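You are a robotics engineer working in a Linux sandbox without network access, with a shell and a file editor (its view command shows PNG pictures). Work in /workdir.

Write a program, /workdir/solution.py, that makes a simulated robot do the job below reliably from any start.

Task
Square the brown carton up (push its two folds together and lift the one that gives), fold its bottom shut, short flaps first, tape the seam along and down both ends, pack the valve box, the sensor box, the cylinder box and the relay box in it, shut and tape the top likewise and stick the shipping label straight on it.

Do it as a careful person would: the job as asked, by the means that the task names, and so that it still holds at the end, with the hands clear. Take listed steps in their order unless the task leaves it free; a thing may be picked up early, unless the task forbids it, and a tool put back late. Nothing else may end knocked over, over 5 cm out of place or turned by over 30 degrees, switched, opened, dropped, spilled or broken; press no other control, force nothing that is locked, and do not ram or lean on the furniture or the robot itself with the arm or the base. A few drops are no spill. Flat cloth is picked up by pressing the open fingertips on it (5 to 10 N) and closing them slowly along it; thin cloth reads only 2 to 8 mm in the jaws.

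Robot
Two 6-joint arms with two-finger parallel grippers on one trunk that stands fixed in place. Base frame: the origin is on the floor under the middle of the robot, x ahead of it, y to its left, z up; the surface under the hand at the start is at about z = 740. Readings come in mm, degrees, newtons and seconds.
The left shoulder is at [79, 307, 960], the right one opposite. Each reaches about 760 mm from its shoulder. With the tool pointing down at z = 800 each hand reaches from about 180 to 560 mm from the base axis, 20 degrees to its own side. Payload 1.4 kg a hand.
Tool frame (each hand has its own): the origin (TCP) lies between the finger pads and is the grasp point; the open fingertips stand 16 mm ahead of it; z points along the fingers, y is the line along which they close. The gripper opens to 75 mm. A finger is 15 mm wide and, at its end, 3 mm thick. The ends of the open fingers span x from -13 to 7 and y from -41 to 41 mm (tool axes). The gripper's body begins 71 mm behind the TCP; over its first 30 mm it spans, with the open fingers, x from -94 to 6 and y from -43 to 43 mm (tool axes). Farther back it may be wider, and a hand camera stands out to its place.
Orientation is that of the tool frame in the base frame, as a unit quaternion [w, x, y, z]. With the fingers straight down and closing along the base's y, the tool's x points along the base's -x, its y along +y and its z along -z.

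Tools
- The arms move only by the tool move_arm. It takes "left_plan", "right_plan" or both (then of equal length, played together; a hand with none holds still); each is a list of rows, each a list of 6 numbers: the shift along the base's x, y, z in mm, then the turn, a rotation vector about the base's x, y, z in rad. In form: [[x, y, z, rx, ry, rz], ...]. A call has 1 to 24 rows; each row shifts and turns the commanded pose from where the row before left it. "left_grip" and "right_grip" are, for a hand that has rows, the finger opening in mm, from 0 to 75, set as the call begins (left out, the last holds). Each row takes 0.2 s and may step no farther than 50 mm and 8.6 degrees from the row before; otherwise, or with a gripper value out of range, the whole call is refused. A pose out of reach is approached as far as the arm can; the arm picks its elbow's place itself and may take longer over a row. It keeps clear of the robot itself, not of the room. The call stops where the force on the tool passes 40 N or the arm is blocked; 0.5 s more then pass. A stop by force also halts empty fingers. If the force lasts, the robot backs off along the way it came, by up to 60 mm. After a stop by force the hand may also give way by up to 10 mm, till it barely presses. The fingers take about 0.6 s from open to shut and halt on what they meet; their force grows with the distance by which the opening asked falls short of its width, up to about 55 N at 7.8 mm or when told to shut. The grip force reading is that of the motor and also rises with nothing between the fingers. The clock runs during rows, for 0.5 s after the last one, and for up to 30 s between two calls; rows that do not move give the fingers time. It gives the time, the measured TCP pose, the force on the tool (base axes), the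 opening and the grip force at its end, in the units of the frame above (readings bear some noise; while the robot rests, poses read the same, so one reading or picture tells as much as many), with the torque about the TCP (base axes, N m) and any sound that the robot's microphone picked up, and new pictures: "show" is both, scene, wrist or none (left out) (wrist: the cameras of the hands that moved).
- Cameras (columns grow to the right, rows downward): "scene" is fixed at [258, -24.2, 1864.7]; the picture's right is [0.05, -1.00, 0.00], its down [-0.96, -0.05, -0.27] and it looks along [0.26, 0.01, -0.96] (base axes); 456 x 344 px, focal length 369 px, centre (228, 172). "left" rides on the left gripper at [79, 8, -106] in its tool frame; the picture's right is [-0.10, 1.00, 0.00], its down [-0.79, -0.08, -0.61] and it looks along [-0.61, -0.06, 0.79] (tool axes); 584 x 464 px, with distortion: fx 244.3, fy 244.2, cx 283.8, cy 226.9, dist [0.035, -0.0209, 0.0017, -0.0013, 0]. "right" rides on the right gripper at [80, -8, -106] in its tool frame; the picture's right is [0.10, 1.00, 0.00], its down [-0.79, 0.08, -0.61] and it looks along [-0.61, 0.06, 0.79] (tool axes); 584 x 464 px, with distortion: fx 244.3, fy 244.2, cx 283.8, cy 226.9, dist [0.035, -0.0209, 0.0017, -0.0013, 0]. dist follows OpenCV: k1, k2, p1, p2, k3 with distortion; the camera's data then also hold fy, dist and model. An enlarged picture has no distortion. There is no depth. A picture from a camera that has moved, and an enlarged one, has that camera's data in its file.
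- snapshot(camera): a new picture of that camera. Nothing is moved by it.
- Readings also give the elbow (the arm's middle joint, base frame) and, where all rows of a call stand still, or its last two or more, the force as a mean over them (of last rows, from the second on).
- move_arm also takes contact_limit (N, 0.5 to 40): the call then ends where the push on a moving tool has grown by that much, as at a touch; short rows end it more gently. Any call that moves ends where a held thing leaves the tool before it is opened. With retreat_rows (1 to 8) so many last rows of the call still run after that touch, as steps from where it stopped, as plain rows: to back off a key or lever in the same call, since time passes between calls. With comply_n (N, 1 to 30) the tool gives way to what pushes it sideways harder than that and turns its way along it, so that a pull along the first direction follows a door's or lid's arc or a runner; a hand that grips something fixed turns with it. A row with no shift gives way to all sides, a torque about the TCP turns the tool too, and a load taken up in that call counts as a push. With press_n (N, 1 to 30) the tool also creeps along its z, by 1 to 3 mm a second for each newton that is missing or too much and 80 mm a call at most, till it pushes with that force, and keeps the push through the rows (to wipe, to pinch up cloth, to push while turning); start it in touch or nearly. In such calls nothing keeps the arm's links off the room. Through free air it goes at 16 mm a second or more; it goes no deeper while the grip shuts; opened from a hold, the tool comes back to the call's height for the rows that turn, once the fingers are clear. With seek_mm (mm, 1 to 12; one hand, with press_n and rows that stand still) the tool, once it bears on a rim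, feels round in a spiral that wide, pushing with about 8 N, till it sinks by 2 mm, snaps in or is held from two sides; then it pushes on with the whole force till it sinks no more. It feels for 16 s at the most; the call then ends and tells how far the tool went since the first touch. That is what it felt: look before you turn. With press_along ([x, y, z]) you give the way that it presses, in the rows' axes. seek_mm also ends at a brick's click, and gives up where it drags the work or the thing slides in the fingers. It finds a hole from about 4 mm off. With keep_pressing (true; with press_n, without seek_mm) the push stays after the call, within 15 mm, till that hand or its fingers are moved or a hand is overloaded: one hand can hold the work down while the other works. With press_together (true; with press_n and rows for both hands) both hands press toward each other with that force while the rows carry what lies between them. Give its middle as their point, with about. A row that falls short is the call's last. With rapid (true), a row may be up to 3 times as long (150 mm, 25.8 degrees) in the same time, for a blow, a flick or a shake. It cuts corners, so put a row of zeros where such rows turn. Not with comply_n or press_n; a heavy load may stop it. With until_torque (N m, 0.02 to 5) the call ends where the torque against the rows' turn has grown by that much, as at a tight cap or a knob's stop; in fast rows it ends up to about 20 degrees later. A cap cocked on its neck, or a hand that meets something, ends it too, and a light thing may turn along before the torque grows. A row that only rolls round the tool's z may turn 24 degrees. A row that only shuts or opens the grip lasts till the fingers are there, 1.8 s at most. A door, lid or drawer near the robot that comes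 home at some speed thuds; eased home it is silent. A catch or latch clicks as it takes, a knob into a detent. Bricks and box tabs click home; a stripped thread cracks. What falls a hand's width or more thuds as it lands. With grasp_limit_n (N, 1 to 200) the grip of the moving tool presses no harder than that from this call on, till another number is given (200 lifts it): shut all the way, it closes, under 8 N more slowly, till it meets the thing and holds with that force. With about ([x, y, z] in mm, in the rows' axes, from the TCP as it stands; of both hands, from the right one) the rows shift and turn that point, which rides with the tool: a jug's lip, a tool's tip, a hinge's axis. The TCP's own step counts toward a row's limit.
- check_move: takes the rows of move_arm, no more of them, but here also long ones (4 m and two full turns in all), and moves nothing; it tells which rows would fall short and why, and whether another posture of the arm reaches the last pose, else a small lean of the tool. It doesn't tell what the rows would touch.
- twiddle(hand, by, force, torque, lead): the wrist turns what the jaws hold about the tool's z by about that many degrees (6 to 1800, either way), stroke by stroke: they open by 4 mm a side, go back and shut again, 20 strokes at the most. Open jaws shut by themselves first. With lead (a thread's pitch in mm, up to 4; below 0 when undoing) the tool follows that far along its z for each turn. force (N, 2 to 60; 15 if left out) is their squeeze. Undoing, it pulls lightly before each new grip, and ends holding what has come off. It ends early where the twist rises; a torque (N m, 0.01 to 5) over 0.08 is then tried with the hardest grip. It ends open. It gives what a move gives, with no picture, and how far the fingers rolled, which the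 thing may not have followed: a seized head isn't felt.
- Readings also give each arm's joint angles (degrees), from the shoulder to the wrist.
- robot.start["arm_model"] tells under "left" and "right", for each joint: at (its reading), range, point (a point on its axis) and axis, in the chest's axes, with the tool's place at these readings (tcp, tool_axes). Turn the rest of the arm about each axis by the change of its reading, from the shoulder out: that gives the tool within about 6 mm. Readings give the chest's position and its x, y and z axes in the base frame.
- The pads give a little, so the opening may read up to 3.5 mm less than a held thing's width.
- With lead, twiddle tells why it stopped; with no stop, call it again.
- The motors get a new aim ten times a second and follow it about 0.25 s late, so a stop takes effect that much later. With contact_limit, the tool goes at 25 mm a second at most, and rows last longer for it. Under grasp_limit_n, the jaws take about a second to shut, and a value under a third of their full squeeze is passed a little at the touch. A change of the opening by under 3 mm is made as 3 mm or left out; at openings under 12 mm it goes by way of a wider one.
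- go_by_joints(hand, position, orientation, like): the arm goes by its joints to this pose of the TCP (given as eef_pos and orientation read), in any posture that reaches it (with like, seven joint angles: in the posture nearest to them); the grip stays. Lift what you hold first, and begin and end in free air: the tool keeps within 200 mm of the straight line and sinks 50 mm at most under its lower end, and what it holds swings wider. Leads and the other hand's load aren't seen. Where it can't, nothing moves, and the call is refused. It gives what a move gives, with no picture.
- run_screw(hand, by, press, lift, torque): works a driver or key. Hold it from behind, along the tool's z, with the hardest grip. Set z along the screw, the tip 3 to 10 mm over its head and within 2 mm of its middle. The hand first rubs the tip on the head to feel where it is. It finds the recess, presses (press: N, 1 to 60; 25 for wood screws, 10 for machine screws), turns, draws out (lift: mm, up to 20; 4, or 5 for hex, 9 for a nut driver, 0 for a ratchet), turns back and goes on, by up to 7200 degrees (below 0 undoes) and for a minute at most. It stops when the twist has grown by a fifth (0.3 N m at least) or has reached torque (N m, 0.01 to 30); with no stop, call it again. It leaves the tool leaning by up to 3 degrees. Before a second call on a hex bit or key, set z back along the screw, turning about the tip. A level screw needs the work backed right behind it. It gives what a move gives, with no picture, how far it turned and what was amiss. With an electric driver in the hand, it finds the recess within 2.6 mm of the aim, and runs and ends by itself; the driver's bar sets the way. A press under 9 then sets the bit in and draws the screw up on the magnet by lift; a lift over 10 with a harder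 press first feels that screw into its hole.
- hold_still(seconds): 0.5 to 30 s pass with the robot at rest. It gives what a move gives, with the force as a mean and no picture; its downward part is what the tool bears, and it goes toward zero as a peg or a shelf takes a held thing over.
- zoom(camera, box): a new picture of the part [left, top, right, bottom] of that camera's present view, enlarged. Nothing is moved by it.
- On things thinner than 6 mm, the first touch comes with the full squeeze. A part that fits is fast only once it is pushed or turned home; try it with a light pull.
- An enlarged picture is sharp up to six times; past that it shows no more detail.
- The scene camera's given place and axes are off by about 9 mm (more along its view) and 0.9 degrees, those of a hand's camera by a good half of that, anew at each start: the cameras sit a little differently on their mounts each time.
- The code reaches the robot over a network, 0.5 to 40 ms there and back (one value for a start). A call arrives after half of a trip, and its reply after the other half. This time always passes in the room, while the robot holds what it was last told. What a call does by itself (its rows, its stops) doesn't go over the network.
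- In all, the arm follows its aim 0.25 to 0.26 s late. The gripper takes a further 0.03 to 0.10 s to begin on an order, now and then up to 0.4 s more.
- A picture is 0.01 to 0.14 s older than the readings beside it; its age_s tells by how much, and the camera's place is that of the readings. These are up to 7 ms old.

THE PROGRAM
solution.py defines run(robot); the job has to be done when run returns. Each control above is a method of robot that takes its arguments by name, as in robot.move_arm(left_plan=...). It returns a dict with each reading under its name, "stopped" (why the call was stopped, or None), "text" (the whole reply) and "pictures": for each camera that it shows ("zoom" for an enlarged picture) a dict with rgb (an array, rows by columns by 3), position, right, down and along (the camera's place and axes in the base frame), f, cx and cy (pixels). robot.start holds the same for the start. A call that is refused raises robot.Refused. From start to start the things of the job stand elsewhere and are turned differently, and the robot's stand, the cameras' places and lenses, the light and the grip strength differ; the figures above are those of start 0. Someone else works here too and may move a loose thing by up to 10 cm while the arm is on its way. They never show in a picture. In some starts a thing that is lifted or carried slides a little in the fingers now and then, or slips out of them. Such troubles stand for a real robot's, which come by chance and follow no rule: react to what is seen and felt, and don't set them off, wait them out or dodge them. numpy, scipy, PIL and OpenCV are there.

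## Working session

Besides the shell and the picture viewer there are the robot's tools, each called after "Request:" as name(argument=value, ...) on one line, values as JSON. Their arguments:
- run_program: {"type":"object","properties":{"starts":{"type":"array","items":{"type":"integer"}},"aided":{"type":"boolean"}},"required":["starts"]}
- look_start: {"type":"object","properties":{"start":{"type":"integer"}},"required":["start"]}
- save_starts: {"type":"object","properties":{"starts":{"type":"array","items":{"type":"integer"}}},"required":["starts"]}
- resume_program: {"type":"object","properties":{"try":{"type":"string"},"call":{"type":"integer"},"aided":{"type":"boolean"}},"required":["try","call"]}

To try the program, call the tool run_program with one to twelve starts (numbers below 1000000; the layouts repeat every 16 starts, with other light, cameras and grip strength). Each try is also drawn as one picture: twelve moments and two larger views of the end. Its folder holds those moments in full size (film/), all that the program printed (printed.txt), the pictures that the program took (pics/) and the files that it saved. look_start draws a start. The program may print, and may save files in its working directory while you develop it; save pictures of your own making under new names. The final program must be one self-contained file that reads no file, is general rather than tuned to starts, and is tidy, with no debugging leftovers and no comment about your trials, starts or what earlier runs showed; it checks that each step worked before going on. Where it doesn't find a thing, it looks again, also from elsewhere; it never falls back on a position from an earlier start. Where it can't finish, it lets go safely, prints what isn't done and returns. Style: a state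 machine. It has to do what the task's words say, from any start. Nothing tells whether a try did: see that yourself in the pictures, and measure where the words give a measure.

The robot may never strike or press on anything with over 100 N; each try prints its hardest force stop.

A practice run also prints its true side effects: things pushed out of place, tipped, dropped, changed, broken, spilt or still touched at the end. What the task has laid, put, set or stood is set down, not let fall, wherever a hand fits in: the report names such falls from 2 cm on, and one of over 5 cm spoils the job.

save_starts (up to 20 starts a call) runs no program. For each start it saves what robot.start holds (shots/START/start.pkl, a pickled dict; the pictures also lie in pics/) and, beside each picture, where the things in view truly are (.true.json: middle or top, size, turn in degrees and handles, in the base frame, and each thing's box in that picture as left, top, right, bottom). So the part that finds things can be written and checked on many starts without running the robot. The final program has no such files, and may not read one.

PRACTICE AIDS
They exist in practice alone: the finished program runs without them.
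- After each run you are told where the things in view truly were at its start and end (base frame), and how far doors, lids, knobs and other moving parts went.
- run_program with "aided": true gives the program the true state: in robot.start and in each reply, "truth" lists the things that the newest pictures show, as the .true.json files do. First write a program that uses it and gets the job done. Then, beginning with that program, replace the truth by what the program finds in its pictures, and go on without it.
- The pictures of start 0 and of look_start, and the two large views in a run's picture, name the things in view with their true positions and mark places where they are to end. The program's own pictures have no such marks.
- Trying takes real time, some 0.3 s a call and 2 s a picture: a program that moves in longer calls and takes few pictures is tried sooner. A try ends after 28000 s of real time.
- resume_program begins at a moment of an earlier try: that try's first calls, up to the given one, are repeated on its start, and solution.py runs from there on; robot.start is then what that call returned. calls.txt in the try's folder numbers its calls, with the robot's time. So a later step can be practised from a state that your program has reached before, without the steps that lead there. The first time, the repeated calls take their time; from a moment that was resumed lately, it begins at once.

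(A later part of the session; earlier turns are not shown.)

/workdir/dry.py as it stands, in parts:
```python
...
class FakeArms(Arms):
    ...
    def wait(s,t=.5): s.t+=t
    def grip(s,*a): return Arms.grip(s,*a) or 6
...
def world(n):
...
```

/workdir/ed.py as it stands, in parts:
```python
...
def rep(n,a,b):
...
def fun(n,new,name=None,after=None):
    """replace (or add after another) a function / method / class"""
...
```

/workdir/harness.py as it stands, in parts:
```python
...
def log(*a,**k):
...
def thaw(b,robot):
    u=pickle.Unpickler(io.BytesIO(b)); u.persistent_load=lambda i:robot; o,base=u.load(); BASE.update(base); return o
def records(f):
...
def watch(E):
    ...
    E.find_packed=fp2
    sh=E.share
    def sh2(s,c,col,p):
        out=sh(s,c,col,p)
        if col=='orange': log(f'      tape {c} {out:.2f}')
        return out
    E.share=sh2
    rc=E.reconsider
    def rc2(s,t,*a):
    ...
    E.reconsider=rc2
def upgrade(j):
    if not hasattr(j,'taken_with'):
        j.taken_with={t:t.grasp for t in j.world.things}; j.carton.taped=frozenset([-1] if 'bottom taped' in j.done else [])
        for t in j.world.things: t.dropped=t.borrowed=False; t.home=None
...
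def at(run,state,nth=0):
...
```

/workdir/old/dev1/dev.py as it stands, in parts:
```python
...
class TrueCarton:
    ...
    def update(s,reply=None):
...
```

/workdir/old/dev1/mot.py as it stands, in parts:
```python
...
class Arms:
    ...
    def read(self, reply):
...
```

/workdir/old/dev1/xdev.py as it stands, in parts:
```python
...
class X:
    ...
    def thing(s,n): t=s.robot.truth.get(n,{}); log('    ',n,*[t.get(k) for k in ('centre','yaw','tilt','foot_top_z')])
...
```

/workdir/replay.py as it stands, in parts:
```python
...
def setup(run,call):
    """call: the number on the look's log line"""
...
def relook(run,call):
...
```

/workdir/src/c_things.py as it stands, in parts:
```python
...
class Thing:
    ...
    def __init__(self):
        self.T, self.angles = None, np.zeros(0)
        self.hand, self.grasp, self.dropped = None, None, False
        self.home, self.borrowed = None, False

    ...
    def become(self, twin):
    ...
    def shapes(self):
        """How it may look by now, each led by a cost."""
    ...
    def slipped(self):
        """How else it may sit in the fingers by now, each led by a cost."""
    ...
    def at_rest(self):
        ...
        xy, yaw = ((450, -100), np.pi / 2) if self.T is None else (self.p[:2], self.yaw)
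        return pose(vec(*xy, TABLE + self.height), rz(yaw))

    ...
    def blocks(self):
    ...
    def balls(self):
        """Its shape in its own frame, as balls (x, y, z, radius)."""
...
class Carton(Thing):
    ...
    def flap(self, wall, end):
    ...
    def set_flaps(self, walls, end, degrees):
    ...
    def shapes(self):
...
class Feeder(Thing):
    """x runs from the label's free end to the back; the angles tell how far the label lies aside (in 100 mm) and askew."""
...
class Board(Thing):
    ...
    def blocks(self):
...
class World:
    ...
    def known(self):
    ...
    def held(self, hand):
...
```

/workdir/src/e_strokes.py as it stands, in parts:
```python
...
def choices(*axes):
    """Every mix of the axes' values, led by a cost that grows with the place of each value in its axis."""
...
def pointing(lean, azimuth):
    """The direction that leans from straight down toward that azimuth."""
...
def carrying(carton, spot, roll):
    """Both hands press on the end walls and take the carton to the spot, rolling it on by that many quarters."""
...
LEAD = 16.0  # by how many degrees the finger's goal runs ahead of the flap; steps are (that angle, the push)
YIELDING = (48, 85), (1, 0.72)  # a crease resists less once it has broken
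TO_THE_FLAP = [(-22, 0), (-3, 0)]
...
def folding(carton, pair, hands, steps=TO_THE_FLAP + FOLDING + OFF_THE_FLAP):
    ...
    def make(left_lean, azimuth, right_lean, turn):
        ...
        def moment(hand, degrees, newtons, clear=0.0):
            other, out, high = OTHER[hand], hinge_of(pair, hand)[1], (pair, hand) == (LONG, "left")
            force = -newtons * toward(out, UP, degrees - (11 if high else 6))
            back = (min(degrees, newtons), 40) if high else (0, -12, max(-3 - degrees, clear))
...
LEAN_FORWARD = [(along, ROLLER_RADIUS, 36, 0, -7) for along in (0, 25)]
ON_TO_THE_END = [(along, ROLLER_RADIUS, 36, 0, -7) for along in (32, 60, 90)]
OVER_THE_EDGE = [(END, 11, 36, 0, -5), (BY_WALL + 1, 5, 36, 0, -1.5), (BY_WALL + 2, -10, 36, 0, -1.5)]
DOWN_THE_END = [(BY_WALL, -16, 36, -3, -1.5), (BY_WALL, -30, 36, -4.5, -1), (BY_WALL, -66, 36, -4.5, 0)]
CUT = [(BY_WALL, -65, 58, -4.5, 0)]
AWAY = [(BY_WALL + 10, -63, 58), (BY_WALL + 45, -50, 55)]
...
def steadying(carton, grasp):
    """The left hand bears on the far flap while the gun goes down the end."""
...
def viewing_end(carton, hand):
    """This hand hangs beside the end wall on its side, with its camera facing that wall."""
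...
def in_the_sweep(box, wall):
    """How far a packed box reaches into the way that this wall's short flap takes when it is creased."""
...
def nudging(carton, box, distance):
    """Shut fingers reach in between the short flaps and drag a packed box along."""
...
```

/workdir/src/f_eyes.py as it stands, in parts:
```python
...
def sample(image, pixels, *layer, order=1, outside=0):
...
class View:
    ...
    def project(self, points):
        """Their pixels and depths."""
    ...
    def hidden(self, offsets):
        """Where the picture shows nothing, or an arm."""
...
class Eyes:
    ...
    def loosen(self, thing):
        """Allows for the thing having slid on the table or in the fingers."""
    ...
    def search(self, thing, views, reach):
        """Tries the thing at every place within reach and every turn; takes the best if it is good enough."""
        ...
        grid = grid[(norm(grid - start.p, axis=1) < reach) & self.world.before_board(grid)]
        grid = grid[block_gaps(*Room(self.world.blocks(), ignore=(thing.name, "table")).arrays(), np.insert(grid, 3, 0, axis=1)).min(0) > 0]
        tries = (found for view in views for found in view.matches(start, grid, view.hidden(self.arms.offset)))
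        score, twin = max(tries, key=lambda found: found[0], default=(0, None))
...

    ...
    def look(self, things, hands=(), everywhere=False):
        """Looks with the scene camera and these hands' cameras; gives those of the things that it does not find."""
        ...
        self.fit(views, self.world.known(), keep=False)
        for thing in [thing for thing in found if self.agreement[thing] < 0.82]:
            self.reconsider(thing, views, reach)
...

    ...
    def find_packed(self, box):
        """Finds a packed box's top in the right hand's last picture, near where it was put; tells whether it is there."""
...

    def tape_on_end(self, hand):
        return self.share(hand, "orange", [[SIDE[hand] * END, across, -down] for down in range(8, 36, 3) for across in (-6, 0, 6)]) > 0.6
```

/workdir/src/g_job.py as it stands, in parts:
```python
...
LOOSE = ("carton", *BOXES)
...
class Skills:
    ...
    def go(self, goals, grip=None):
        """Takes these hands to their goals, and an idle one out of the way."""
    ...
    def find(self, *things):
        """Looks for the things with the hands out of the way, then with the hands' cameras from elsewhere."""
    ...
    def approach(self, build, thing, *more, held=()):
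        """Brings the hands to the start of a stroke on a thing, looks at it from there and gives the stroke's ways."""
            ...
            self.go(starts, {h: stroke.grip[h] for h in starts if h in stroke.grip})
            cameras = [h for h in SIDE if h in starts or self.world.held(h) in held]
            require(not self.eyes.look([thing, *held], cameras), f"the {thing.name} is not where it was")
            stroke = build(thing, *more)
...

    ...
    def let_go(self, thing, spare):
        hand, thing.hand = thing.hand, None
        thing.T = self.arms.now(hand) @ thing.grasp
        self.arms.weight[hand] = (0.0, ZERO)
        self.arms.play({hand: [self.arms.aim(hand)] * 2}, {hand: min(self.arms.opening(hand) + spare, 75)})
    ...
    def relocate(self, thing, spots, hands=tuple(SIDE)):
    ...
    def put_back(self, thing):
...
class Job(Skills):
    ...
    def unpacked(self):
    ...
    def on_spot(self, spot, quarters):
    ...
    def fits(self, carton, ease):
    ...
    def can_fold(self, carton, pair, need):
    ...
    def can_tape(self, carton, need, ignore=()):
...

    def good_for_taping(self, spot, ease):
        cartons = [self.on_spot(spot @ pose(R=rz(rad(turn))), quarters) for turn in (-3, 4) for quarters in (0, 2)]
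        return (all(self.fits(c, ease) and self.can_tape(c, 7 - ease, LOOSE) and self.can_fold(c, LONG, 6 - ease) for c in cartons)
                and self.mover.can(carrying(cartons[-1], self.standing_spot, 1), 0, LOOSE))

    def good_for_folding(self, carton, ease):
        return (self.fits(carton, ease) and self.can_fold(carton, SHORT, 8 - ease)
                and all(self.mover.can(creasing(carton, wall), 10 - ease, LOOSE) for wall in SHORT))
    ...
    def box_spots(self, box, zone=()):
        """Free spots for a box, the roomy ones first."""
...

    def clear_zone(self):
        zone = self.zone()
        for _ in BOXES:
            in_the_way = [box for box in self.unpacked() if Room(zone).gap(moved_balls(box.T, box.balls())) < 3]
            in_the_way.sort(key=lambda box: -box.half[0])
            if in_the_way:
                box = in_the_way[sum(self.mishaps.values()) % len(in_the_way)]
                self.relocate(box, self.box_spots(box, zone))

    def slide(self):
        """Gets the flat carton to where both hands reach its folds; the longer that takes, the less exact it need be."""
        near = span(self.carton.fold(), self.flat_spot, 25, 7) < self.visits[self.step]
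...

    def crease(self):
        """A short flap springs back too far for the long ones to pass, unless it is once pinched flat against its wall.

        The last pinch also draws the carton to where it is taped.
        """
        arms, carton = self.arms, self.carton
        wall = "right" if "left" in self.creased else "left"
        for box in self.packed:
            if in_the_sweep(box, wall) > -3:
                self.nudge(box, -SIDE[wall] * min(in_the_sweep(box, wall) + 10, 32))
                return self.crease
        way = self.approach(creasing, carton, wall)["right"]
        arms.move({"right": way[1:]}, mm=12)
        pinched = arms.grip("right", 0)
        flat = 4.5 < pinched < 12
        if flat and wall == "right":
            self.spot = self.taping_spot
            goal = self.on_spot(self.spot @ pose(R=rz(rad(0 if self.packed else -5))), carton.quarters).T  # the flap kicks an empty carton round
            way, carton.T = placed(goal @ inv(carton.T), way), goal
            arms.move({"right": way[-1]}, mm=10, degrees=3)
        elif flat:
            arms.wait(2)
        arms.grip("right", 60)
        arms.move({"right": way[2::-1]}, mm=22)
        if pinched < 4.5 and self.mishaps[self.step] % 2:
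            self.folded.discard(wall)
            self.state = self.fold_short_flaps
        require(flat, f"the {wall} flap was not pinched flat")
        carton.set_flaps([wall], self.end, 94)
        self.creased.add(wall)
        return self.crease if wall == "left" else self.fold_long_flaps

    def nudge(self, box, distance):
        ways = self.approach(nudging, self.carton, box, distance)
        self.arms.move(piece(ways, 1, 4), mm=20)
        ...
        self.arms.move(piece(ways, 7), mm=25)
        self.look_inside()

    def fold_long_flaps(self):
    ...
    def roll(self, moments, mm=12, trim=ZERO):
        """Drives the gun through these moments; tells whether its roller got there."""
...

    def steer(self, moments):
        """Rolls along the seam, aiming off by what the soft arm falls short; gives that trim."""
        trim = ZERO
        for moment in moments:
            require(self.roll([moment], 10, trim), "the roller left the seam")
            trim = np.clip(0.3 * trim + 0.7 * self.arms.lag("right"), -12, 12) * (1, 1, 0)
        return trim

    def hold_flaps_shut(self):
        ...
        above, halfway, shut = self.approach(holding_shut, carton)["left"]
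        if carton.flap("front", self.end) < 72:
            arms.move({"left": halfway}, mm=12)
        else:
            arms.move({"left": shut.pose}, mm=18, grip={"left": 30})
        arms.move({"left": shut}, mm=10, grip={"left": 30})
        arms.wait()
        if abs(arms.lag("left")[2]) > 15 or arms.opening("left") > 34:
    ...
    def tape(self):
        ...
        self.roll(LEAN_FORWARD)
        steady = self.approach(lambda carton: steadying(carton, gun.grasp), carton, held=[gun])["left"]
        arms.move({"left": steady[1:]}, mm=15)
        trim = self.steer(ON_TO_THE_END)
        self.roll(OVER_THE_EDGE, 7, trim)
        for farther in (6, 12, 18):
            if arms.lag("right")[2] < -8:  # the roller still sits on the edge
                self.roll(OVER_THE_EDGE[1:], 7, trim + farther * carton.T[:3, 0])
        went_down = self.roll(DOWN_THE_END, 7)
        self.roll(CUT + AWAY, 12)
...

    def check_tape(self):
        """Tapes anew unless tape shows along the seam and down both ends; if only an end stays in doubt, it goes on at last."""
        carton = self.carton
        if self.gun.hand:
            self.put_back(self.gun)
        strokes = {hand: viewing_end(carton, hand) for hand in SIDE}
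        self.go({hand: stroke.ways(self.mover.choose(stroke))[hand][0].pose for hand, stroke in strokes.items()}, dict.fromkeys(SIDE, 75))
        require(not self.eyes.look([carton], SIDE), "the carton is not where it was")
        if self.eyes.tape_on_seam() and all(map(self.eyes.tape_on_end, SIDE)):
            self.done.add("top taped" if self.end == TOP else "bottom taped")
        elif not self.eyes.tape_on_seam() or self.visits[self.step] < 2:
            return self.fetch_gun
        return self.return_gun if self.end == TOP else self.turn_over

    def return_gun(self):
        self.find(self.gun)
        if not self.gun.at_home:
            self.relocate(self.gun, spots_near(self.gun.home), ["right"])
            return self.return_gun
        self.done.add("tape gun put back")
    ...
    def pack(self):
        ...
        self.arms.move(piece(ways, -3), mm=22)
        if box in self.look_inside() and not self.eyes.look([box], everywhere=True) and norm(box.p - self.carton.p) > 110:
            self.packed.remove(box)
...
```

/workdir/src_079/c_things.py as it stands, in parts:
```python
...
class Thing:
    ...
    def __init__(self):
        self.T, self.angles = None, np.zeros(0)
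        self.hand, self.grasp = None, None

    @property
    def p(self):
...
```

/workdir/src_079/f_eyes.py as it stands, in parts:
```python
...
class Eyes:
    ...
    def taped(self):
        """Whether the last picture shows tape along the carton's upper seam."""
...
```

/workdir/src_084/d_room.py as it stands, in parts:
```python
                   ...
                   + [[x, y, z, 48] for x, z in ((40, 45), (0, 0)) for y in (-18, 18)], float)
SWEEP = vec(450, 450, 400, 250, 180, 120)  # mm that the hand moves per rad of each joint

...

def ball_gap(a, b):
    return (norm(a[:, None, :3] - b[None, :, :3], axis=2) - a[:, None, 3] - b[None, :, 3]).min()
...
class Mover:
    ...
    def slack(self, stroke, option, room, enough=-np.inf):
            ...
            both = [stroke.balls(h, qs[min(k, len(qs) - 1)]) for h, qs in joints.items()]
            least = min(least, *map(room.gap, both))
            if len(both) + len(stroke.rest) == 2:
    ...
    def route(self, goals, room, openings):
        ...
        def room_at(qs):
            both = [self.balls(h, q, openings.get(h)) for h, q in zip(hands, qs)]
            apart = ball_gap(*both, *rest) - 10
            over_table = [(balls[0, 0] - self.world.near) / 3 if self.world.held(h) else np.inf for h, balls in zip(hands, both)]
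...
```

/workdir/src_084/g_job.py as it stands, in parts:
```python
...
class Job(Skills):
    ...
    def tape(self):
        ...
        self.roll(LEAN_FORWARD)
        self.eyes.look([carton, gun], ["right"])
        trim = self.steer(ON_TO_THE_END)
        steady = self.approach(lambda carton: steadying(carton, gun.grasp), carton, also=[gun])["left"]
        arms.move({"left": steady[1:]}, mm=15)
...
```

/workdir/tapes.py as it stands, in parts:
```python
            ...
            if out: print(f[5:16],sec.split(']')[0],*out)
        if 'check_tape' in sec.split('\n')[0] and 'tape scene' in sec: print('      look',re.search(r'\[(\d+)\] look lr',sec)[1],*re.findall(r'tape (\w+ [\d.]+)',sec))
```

```bash
cd /workdir && cat > t.py <<'E'
from ed import *
# shoulder
fun('d','''
def shoulder_gap(hand, balls):
    """How far these balls of an arm stay from the other arm's shoulder."""
    return ball_gap(balls, moved_balls(pose(BASE[OTHER[hand]]), SHOULDER))
''',after='ball_gap')
rep('d','SWEEP = vec(','SHOULDER = np.array([[0, 0, 10, 75], [0, 0, -45, 70]], float)\nSWEEP = vec(')
rep('d','least = min(least, *map(room.gap, both))','least = min(least, *map(room.gap, both), *map(shoulder_gap, ways, both))')
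rep('d','apart = ball_gap(*both, *rest) - 10','apart = min(ball_gap(*both, *rest) - 10, *map(shoulder_gap, hands, both))')
# fold
rep('e','YIELDING = (48, 85), (1, 0.72)','YIELDING = (48, 60, 85), (1, 0.85, 0.72)')
rep('e','''degrees - (11 if high else 6))''','''degrees - (np.interp(degrees, (46, 60, 85), (11, -2, 6)) if high else 6))''')
# crease
fun('e','''
def creasing(carton, wall, goal=None):
    """Down over a folded short flap and its wall with open jaws, out to the wall, along with the carton to its goal and up again."""
    drift = pose() if goal is None else inv(carton.lid()) @ goal.lid()

    def make(lean, across):
        way = [fingertips(vec(s * SIDE[wall], across, z), pointing(lean, -90), x=NEAR) for s, z in ((100, 48), (100, 0), (103, -42), (109, -42))]
        return {"right": way + placed(drift, [*way[:0:-1], shifted(way[0], -12 * UP)])}
    return Stroke("crease a short flap", carton.lid(), choices((0, 8, 16), (32, 24)), make, {"right": 66}, ignore=("carton",))
''')
fun('g','''
    def crease(self):
        """A short flap springs back too far for the long ones to pass, unless it is once pinched flat against its wall.

        The last pinch also draws the carton to where it is taped.
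        """
        arms, carton = self.arms, self.carton
        wall = "right" if "left" in self.creased else "left"
        for box in self.packed:
            distance = -SIDE[wall] * min(in_the_sweep(box, wall) + 10, 32)
            if in_the_sweep(box, wall) > -3 and self.visits[self.step] < 6 and self.mover.can(nudging(carton, box, distance), -4):
                self.nudge(box, distance)
                return self.crease
        kick = pose(R=rz(rad(0 if self.packed else -5)))  # the flap kicks an empty carton round as it is let go
        goal = self.on_spot(self.taping_spot @ kick, carton.quarters) if wall == "right" else None
        way = self.approach(creasing, carton, wall, goal)["right"]
        arms.move({"right": way[1:4]}, mm=12)
        pinched = arms.grip("right", 0)
        flat = 4.5 < pinched < 12
        if flat and goal:
            self.spot, carton.T = self.taping_spot, goal.T
            arms.move({"right": way[4]}, mm=10, degrees=3)
        elif flat:
            arms.wait(2)
        arms.grip("right", 60)
        arms.move({"right": way[5:] if flat else way[2::-1]}, mm=22)
        if pinched < 4.5 and self.mishaps[self.step] % 2:
            self.folded.discard(wall)
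            self.state = self.fold_short_flaps
        require(flat, f"the {wall} flap was not pinched flat")
        carton.set_flaps([wall], self.end, 94)
        self.creased.add(wall)
        return self.crease if wall == "left" else self.fold_long_flaps
''')
fun('g','''
    def good_for_taping(self, spot, ease):
        cartons = [self.on_spot(spot @ pose(R=rz(rad(turn))), quarters) for turn in (-3, 4) for quarters in (0, 2)]
        return (all(self.fits(c, ease) and self.can_tape(c, 7 - ease, LOOSE) and self.can_fold(c, LONG, 6 - ease) for c in cartons)
                and self.mover.can(creasing(self.on_spot(self.standing_spot, 2), "right", cartons[1]), 10 - ease, LOOSE)
                and self.mover.can(carrying(cartons[-1], self.standing_spot, 1), 0, LOOSE))
''')
fun('g','''
    def look_inside(self, box):
        """Sees where a packed box lies, with the right hand over it; tells whether it shows."""
        self.arms.grip("right", 75)
        require(not self.eyes.look([self.carton], ["right"]), "the carton is not where it was")
        return self.eyes.find_packed(box)
''')
rep('g','''        self.look_inside()
''','''        self.look_inside(box)
''')
rep('g','if box in self.look_inside() and not','if not self.look_inside(box) and not')
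# tape
rep('g','''        if carton.flap("front", self.end) < 72:
            arms.move({"left": halfway}, mm=12)
        else:
            arms.move({"left": shut.pose}, mm=18, grip={"left": 30})
        arms.move({"left": shut}, mm=10, grip={"left": 30})
''','''        sprung = carton.flap("front", self.end) < 72
        if sprung:
            arms.move({"left": halfway}, mm=12)
        arms.move({"left": [shut] if sprung else [shut.pose, shut]}, mm=10, grip={"left": 30})
''')
rep('g','''require(not self.eyes.look([thing, *held], cameras), f"the''','''require(thing not in self.eyes.look([thing, *held], cameras), f"the''')
rep('e','''for along in (32, 60, 90)]
OVER_THE_EDGE = [(END, 11, 36, 0, -5), (BY_WALL + 1, 5, 36, 0, -1.5), (BY_WALL + 2, -10, 36, 0, -1.5)]
DOWN_THE_END = [(BY_WALL, -16, 36, -3, -1.5), (BY_WALL, -30, 36, -4.5, -1), (BY_WALL, -66, 36, -4.5, 0)]
''','''for along in (32, 60, 88, 103)]
OVER_THE_EDGE = [(END - 6, ROLLER_RADIUS, 36), (BY_WALL, 13, 36), (BY_WALL + 7, 8, 36), (BY_WALL + 7, -5, 36)]
DOWN_THE_END = [(BY_WALL, -8, 36, -3, -1), (BY_WALL, -12, 36, -6, -1), (BY_WALL, -66, 36, -6, 0)]
''')
rep('g','''        trim = self.steer(ON_TO_THE_END)
        self.roll(OVER_THE_EDGE, 7, trim)
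        for farther in (6, 12, 18):
            if arms.lag("right")[2] < -8:  # the roller still sits on the edge
                self.roll(OVER_THE_EDGE[1:], 7, trim + farther * carton.T[:3, 0])
''','''        self.steer(ON_TO_THE_END)
        self.roll(OVER_THE_EDGE, 7)
        for farther in (6, 12, 18, 24):
            if arms.lag("right")[2] < -4:  # the roller still sits on the edge
                self.roll(OVER_THE_EDGE[-1:], 7, farther * (carton.T[:3, 0] - UP / 4))
''')
fun('g','''
    def steer(self, moments):
        """Rolls along the seam, aiming off by what the soft arm falls short."""
        trim = ZERO
        for moment in moments:
            require(self.roll([moment], 10, trim), "the roller left the seam")
            trim = np.clip(0.3 * trim + 0.7 * self.arms.lag("right"), -12, 12) * (1, 1, 0)
''')
fun('f','''
    def bare(self, camera, points):
        """How many of these points on the tape's way show in the camera's last picture, and look like the card beside them."""
        view = self.latest[camera]
        shown = np.where(view.hidden(self.arms.offset), np.nan, view.rgb.transpose(2, 0, 1))

        def colour(acrosses):
            pixels = view.project(apply(self.world.carton.lid(), np.array(points)[:, None] + np.outer(acrosses, NEAR)))[0]
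            return np.ma.log(np.ma.masked_invalid(sample(shown, pixels[:, :, None], np.arange(3), order=0, outside=np.nan))).mean(1)
        contrast = np.sqrt(((colour((-16, -12, -8, 8, 12, 16)) - colour((-40, -36, -32, 32, 36, 40))) ** 2).sum(1))
        self.score = contrast
        return (contrast < 0.09).filled(False).sum()

    def tape_on_seam(self):
        return self.bare("scene", [(along, 0, 0) for along in range(-100, 101, 20)]) < 2
''',name='tape_on_seam')
fun('f','''
    def tape_on_end(self, hand):
        return not self.bare(hand, [(SIDE[hand] * END, 0, -down) for down in (13, 30, 48)])
''')
fun('g','''
    def check_tape(self):
        """Tapes anew unless tape shows along the seam and down both ends; if that stays in doubt and the flaps hold, it goes on at last."""
        carton = self.carton
        if self.gun.hand:
            self.put_back(self.gun)
        self.find(carton)
        if min(carton.flap(wall, self.end) for wall in LONG) < 80:
            return self.fetch_gun
        on_seam = self.eyes.tape_on_seam()
        strokes = {hand: stroke for hand in SIDE if self.mover.can(stroke := viewing_end(carton, hand))}
        self.go({hand: stroke.ways(self.mover.choose(stroke))[hand][0].pose for hand, stroke in strokes.items()}, dict.fromkeys(SIDE, 75))
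        require(not self.eyes.look([carton], strokes), "the carton is not where it was")
        if on_seam and all(map(self.eyes.tape_on_end, strokes)):
            self.done.add("top taped" if self.end == TOP else "bottom taped")
        elif self.visits[self.step] < 3:
            return self.fetch_gun
        return self.return_gun if self.end == TOP else self.turn_over
''')
rep('harness.py','''    sh=E.share
    def sh2(s,c,col,p):
        out=sh(s,c,col,p)
        if col=='orange': log(f'      tape {c} {out:.2f}')
        return out
    E.share=sh2''','''    sh=E.bare
    def sh2(s,c,p):
        out=sh(s,c,p); log(f'      tape {c}',','.join(f'{x:.0f}' for x in (100*s.score).filled(-1))); return out
    E.bare=sh2''')
rep('tapes.py',r"tape (\w+ [\d.]+)",r"  tape (\w+ [-,\d.]+)")
E
./py t.py; cat > t2.py <<'E'
from replay import *
for a in '085_start4:240 085_start13:259 085_start7:240 085_start7:330 085_start7:385 085_start6:224 085_start6:360 085_start14:192 084_start10:205 084_start8:220 084_start11:252 084_start0:521'.split():
    r,c=a.split(':'); j,things,d=setup(r,int(c)); E=j.eyes; E.look(things,d['hands']); o=[]
    for f in (lambda:E.tape_on_end('right'),E.tape_on_seam,lambda:E.tape_on_end('left')): o+=[f(),(100*E.score).filled(-1).round().astype(int)]
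    print(a,*o)
import viz
j=relook('085_start15',182); cv2.imwrite('v/a.png',np.hstack([cv2.resize(viz.overlay(j.eyes,v),(584,464),interpolation=cv2.INTER_AREA) for v in j.eyes.latest.values()]))
E
./py t2.py
```

```text
085_start4:240 True [24 28 30] True [56 50 46 38 36 25 18 13 14 -1 -1] False [ 6 21 42]
085_start13:259 True [42 49 46] True [44 43 36 21 17 13 13 14 22 19 17] True [29 26 30]
085_start7:240 True [31 34 43] True [-1 -1 -1 -1 -1 -1 -1 -1 -1 -1 -1] False [31 15  4]
085_start7:330 True [34 33 38] True [-1 -1 -1 -1 -1 -1 -1 -1 -1 -1 -1] True [36 14 13]
085_start7:385 True [36 33 38] True [-1 -1 -1 -1 -1 -1 -1 -1 -1 -1 -1] True [39 31 40]
085_start6:224 True [22 26 22] True [65 63 64 57 64 58 54 53 46 43 35] False [ 3 12  8]
085_start6:360 True [36 37 49] True [65 65 68 61 61 55 50 49 42 37 33] True [35 38 11]
085_start14:192 True [33 37 46] True [56 55 57 46 46 36 33 27 15 13 29] True [30 26 31]
084_start10:205 True [44 45 48] True [68 46 27 13 10 19 19 15 16 -1 -1] False [1 3 3]
084_start8:220 True [31 32 39] True [64 55 50 38 34 23 17 15 -1 -1 -1] False [ 6 10 67]
084_start11:252 True [36 47 53] True [69 70 70 64 67 61 63 64 58 -1 -1] True [43 47 47]
084_start0:521 True [48 49 55] True [77 71 71 68 59 54 48 46 46 44 -1] True [71 65 58]
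085_start15 182 carton (437,-153,867) y129 roll-180 sq87 lb98 rb95 fb91 bb89 err [-4.4  0.1  0.7] [-0.2 -0.   0.3] 306/377; tape gun (369,-68,1054) y-51 MISSING err [-1.   0.5 -0.3] [ 0.1  0.3 -0.3] 0/0;
```

View /workdir/v/a.png

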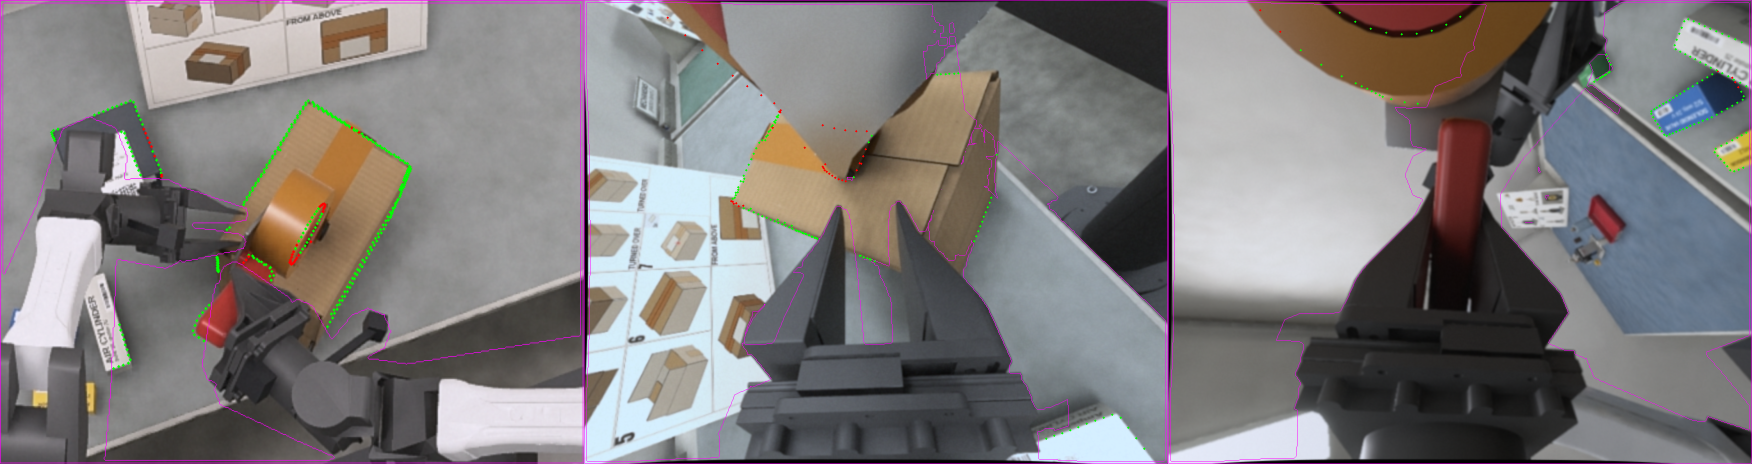

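```bash
cd /workdir && cat > t.py <<'E'
from ed import *
fun('f','''
    def bare(self, camera, points):
        """How many of these points on the tape's way show in the camera's last picture, and are no redder than the card beside them."""
        view = self.latest[camera]
        redness = np.where(view.hidden(self.arms.offset), np.nan, np.log((view.rgb[..., 0] + 0.01) / (view.rgb[..., 1] + 0.01)))

        def mean(acrosses):
            pixels = view.project(apply(self.world.carton.lid(), np.array(points)[:, None] + np.outer(acrosses, NEAR)))[0]
            return np.ma.masked_invalid(sample(redness, pixels, outside=np.nan)).mean(1)
        redder = mean([*range(-17, -6, 2), *range(7, 18, 2)]) - mean([*range(-42, -31, 2), *range(32, 43, 2)])
        self.score = redder
        return (redder < (0.07 if camera in SIDE else 0.02)).filled(False).sum()
''')
rep('g','''            cameras = [h for h in SIDE if h in starts or self.world.held(h) in held]
''','')
rep('g','look([thing, *held], cameras)','look([thing, *held], starts)')
rep('g','''        steady = self.approach(lambda carton: steadying(carton, gun.grasp), carton, held=[gun])["left"]
''','''        self.eyes.look([carton, gun], ["right"])
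        steady = self.approach(steadying, carton, gun.grasp)["left"]
''')
E
./py t.py; sed -i '/^import viz/,$d' t2.py; ./py t2.py
```

```text
085_start4:240 True [15 14 15] True [20 19 18 17 16 14 13 11  7 -1 -1] False [ 1  0 18]
085_start13:259 True [17 17 17] True [18 17 16 13 12 10  9  8  7  7  7] True [16 15 16]
085_start7:240 True [14 15 16] True [-1 -1 -1 -1 -1 -1 -1 -1 -1 -1 -1] False [1 0 0]
085_start7:330 True [16 16 16] True [-1 -1 -1 -1 -1 -1 -1 -1 -1 -1 -1] False [0 0 0]
085_start7:385 True [15 15 16] True [-1 -1 -1 -1 -1 -1 -1 -1 -1 -1 -1] True [13 16 17]
085_start6:224 True [15 15 13] True [21 20 21 20 20 20 19 19 18 17 16] False [1 0 0]
085_start6:360 True [16 16 18] True [20 20 20 20 20 19 19 18 17 17 16] False [17 17  1]
085_start14:192 True [15 15 17] True [20 19 19 18 18 17 16 14 12  9  6] True [16 15 16]
084_start10:205 True [17 17 17] True [21 18 15 11  9  8  8  7  7 -1 -1] False [0 0 0]
084_start8:220 True [16 15 16] True [21 20 19 17 16 14 12 12 -1 -1 -1] False [ 0  0 19]
084_start11:252 True [17 17 18] True [22 21 21 21 20 20 20 20 20 -1 -1] True [17 16 17]
084_start0:521 True [17 18 19] True [23 22 22 21 20 19 18 19 19 18 -1] True [19 19 18]
```

```bash
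cd /workdir && sed -i 's/(redder < (0.07 if camera in SIDE else 0.02))/(redder < 0.04)/' src/f_eyes.py; for f in $(grep -l "left the tool" runs/*/log.txt); do echo $f; grep -B4 -A1 '!move_arm.*left the tool' $f | grep -o "\] [a-z_]* t[0-9]*\|stopped in row [0-9]*\|== .*" | tr '\n' ' '; echo; done; for f in runs/0{79,80,81,82,83,84,85}*/log.txt; do echo -n "$(echo $f | cut -d/ -f2):$(grep -c '\] take ' $f) "; done
```

```text
runs/057_start1/log.txt
] settle t9 ] take t11 ] grip t13 stopped in row 3 ] take t16 
runs/059_start9/log.txt
] settle t203 ] tape t210 stopped in row 5 ] back_off t212 
runs/079_start2/log.txt
] take t375 ] grip t377 ] take t378 stopped in row 5 ] approach t380 ] approach t394 ] take t397 ] grip t399 stopped in row 3 ] take t400 
runs/084_start11/log.txt
] approach t273 ] take t276 ] grip t277 stopped in row 4 ] take t279 
runs/085_start13/log.txt
] approach t28 ] take t31 ] grip t33 stopped in row 3 ] take t35 
runs/085_start6/log.txt
] take t59 ] grip t61 ] take t62 stopped in row 11 ] set_down t66 
079_start1:24 079_start2:28 079_start3:14 079_start9:28 080_start1:0 081_start1:0 082_start1:0 083_start1:0 084_start0:24 084_start10:10 084_start11:22 084_start4:4 084_start5:4 084_start6:0 084_start7:6 084_start8:10 085_start12:4 085_start13:12 085_start14:18 085_start15:12 085_start4:14 085_start6:29 085_start7:14 
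```

```bash
cd /workdir && cat > t.py <<'E'
from ed import *
rep('c','''        self.hand, self.grasp, self.dropped = None, None, False
''','''        self.hand, self.grasp = None, None
        self.dropped, self.perch = False, 0.0  # the height of what it has fallen on
''')
rep('c','''        return pose(vec(*xy, TABLE + self.height), rz(yaw))''','''        return pose(vec(*xy, TABLE + self.perch + self.height), rz(yaw))''')
fun('f','''
    def perched(self, thing):
        """The fallen thing on the table, on a box and on the feeder, each looking the same to the scene camera."""
        ray = self.overview.T[:3, 3] - thing.p
        for perch in (0, 32, 2 * Feeder.height):
            twin = thing.at(shifted(thing.T, (perch - thing.perch) * ray / ray[2]))
            twin.perch = perch
            yield twin

    def can_lie(self, thing):
        room = Room(self.world.blocks(), ignore=(thing.name, "carton"))
        return room.gap(vec(*thing.p, 8)[None]) > 0 > room.gap(vec(*(thing.p - (thing.height + 8) * UP), 4)[None])

    def reconsider(self, thing, views, reach):
        """Takes the guess at the thing's shape and place, or at how it sits in the fingers, that agrees best with the pictures."""
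        def merit(cost, guess):
            thing.become(guess.at(guess.T))
            self.loosen(thing)
            self.fit(views, self.world.known(), keep=False)
            return self.agreement[thing] - cost
        believed = thing.at(thing.T)
        guesses = [(-0.03, believed), *(believed.slipped() if thing.hand else believed.shapes())]
        if not thing.hand and self.search(thing, views, reach):
            guesses.append((0.03, thing.at(thing.T)))
        best = max(guesses, key=lambda guess: merit(*guess))[1]
        if thing.dropped and not thing.hand:
            best = max(self.perched(best), key=lambda guess: merit(0.05 * (guess.perch != best.perch) - 0.3 * self.can_lie(guess), guess))
        thing.become(best)
        self.loosen(thing)
''',name='reconsider')
rep('f','if self.agreement[thing] < 0.82]:','if self.agreement[thing] < 0.82 or thing.dropped and not thing.hand]:')
rep('f','''        grid = grid[block_gaps(*Room(self.world.blocks(), ignore=(thing.name, "table")).arrays(), np.insert(grid, 3, 0, axis=1)).min(0) > 0]
''','''        others = Room(self.world.blocks(), ignore=(thing.name, "table"))
        grid = grid[thing.dropped | (block_gaps(others.poses, others.halves, np.insert(grid, 3, 0, axis=1)).min(0) > 0)]
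''')
fun('d','',name='arrays')
rep('g','''        thing.T = self.arms.now(hand) @ thing.grasp
        self.arms.weight''','''        thing.T, thing.perch = self.arms.now(hand) @ thing.grasp, 0.0
        self.arms.weight''')
fun('g','''
    def clear_zone(self):
        """Moves the boxes that lie in the way or on another thing."""
        zone = self.zone()
        for _ in BOXES:
            in_the_way = [box for box in self.unpacked() if Room(zone).gap(moved_balls(box.T, box.balls())) < 3]
            in_the_way = [box for box in self.unpacked() if box.perch] or sorted(in_the_way, key=lambda box: -box.half[0])
            if in_the_way:
                box = in_the_way[sum(self.mishaps.values()) % len(in_the_way)]
                self.relocate(box, self.box_spots(box, zone))
''')
rep('harness.py','''def upgrade(j):
''','''def upgrade(j):
    for t in j.world.things+[j.world.board]: t.perch=getattr(t,'perch',0.)
''')
rep('harness.py','BASE.update(base); return o','BASE.update(base); upgrade(o); return o')
E
./py t.py; cat > t2.py <<'E'
from replay import *
import re
for c in [int(m) for m in re.findall(r'\[(\d+)\] look.*relay',open('runs/085_start6/log.txt').read())][:5]:
    j=relook('085_start6',c); print('   ',j.world.boxes[3].perch)
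E
./py t2.py | sed 's/.*relay/relay/'; ./py dry.py
```

```text
relay box (343,-73,757) y76 err [-0.7  1.7 -0. ] [ 0.  -0.1 -0.9] 37/38;
    0.0
relay box (343,-78,757) y77 err [-1.  -3.3 -0.1] [0.  0.  0.3] 38/38;
    0.0
relay box (347,60,789) y131 err [ 0.1 -0.7 -0. ] [0.  0.  8.3] 31/38;
    32
relay box (347,59,789) y126 err [-0. -2. -0.] [0.1 0.  3. ] 30/38;
    32
relay box (348,59,789) y128 err [ 0.7 -1.9 -0. ] [0.1 0.  5.5] 31/38;
    32
1 f(450,-70,92) o(450,-70,92) s(430,-130,118) t(450,-150,128) p(440,-230,112) pack 3 gun 0/0 sim 624 calls 318 pics 129 cpu 13 check_label
0 f(450,-70,92) o(450,-70,92) s(430,-130,118) t(450,-150,128) p(440,-230,112) pack 3 gun 1/1 sim 661 calls 343 pics 136 cpu 13 check_label
3 f(450,-30,76) o(450,-70,92) s(430,-130,118) t(430,-150,128) p(440,-230,112) pack 2 gun 0/0 sim 589 calls 292 pics 123 cpu 14 check_label
2 f(450,-70,92) o(450,-70,92) s(430,-130,118) t(450,-150,128) p(440,-230,112) pack 3 gun 0/0 sim 595 calls 307 pics 127 cpu 15 check_label
5 f(435,-50,84) o(450,-70,92) s(430,-130,118) t(450,-150,128) p(440,-230,112) pack 3 gun 0/0 sim 609 calls 309 pics 127 cpu 12 check_label
4 f(405,-210,92) o(405,-210,100) s(420,-250,112) t(430,-170,128) p(430,-230,112) pack 2 gun 1/1 sim 641 calls 325 pics 132 cpu 18 check_label
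6 f(375,-150,92) o(375,-150,92) s(400,-210,118) t(430,-190,128) p(440,-230,112) pack 2 gun 0/0 sim 620 calls 317 pics 129 cpu 13 check_label
7 f(450,-130,92) o(450,-130,92) s(460,-130,118) t(460,-150,131) p(460,-230,112) pack 4 gun 1/1 sim 660 calls 336 pics 134 cpu 17 check_label
8 f(450,-70,92) o(450,-70,92) s(430,-130,118) t(450,-150,128) p(440,-230,112) pack 3 gun 0/0 sim 636 calls 326 pics 131 cpu 13 check_label
9 f(435,-70,92) o(435,-70,92) s(430,-130,118) t(450,-150,128) p(440,-230,112) pack 2 gun 0/0 sim 624 calls 317 pics 129 cpu 13 check_label
10 f(450,-70,92) o(450,-70,92) s(450,-130,118) t(450,-150,128) p(450,-230,112) pack 4 gun 1/1 sim 673 calls 353 pics 138 cpu 17 check_label
11 f(390,-90,84) o(405,-130,100) s(430,-150,118) t(430,-150,128) p(440,-230,112) pack 4 gun 0/0 sim 634 calls 317 pics 129 cpu 21 check_label
12 f(420,-210,92) o(420,-230,92) s(410,-230,112) t(430,-190,128) p(440,-230,120) pack 2 gun 0/0 sim 615 calls 310 pics 127 cpu 24 check_label
13 f(450,-70,92) o(450,-70,92) s(430,-130,118) t(450,-150,128) p(440,-230,112) pack 3 gun 0/0 sim 608 calls 317 pics 129 cpu 13 check_label
14 f(435,-70,92) o(435,-70,92) s(430,-130,118) t(450,-150,128) p(440,-230,112) pack 3 gun 0/0 sim 597 calls 307 pics 127 cpu 11 check_label
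15 f(450,-70,92) o(450,-70,92) s(430,-130,118) t(450,-150,128) p(440,-230,112) pack 4 gun 0/0 sim 644 calls 325 pics 131 cpu 15 check_label
```

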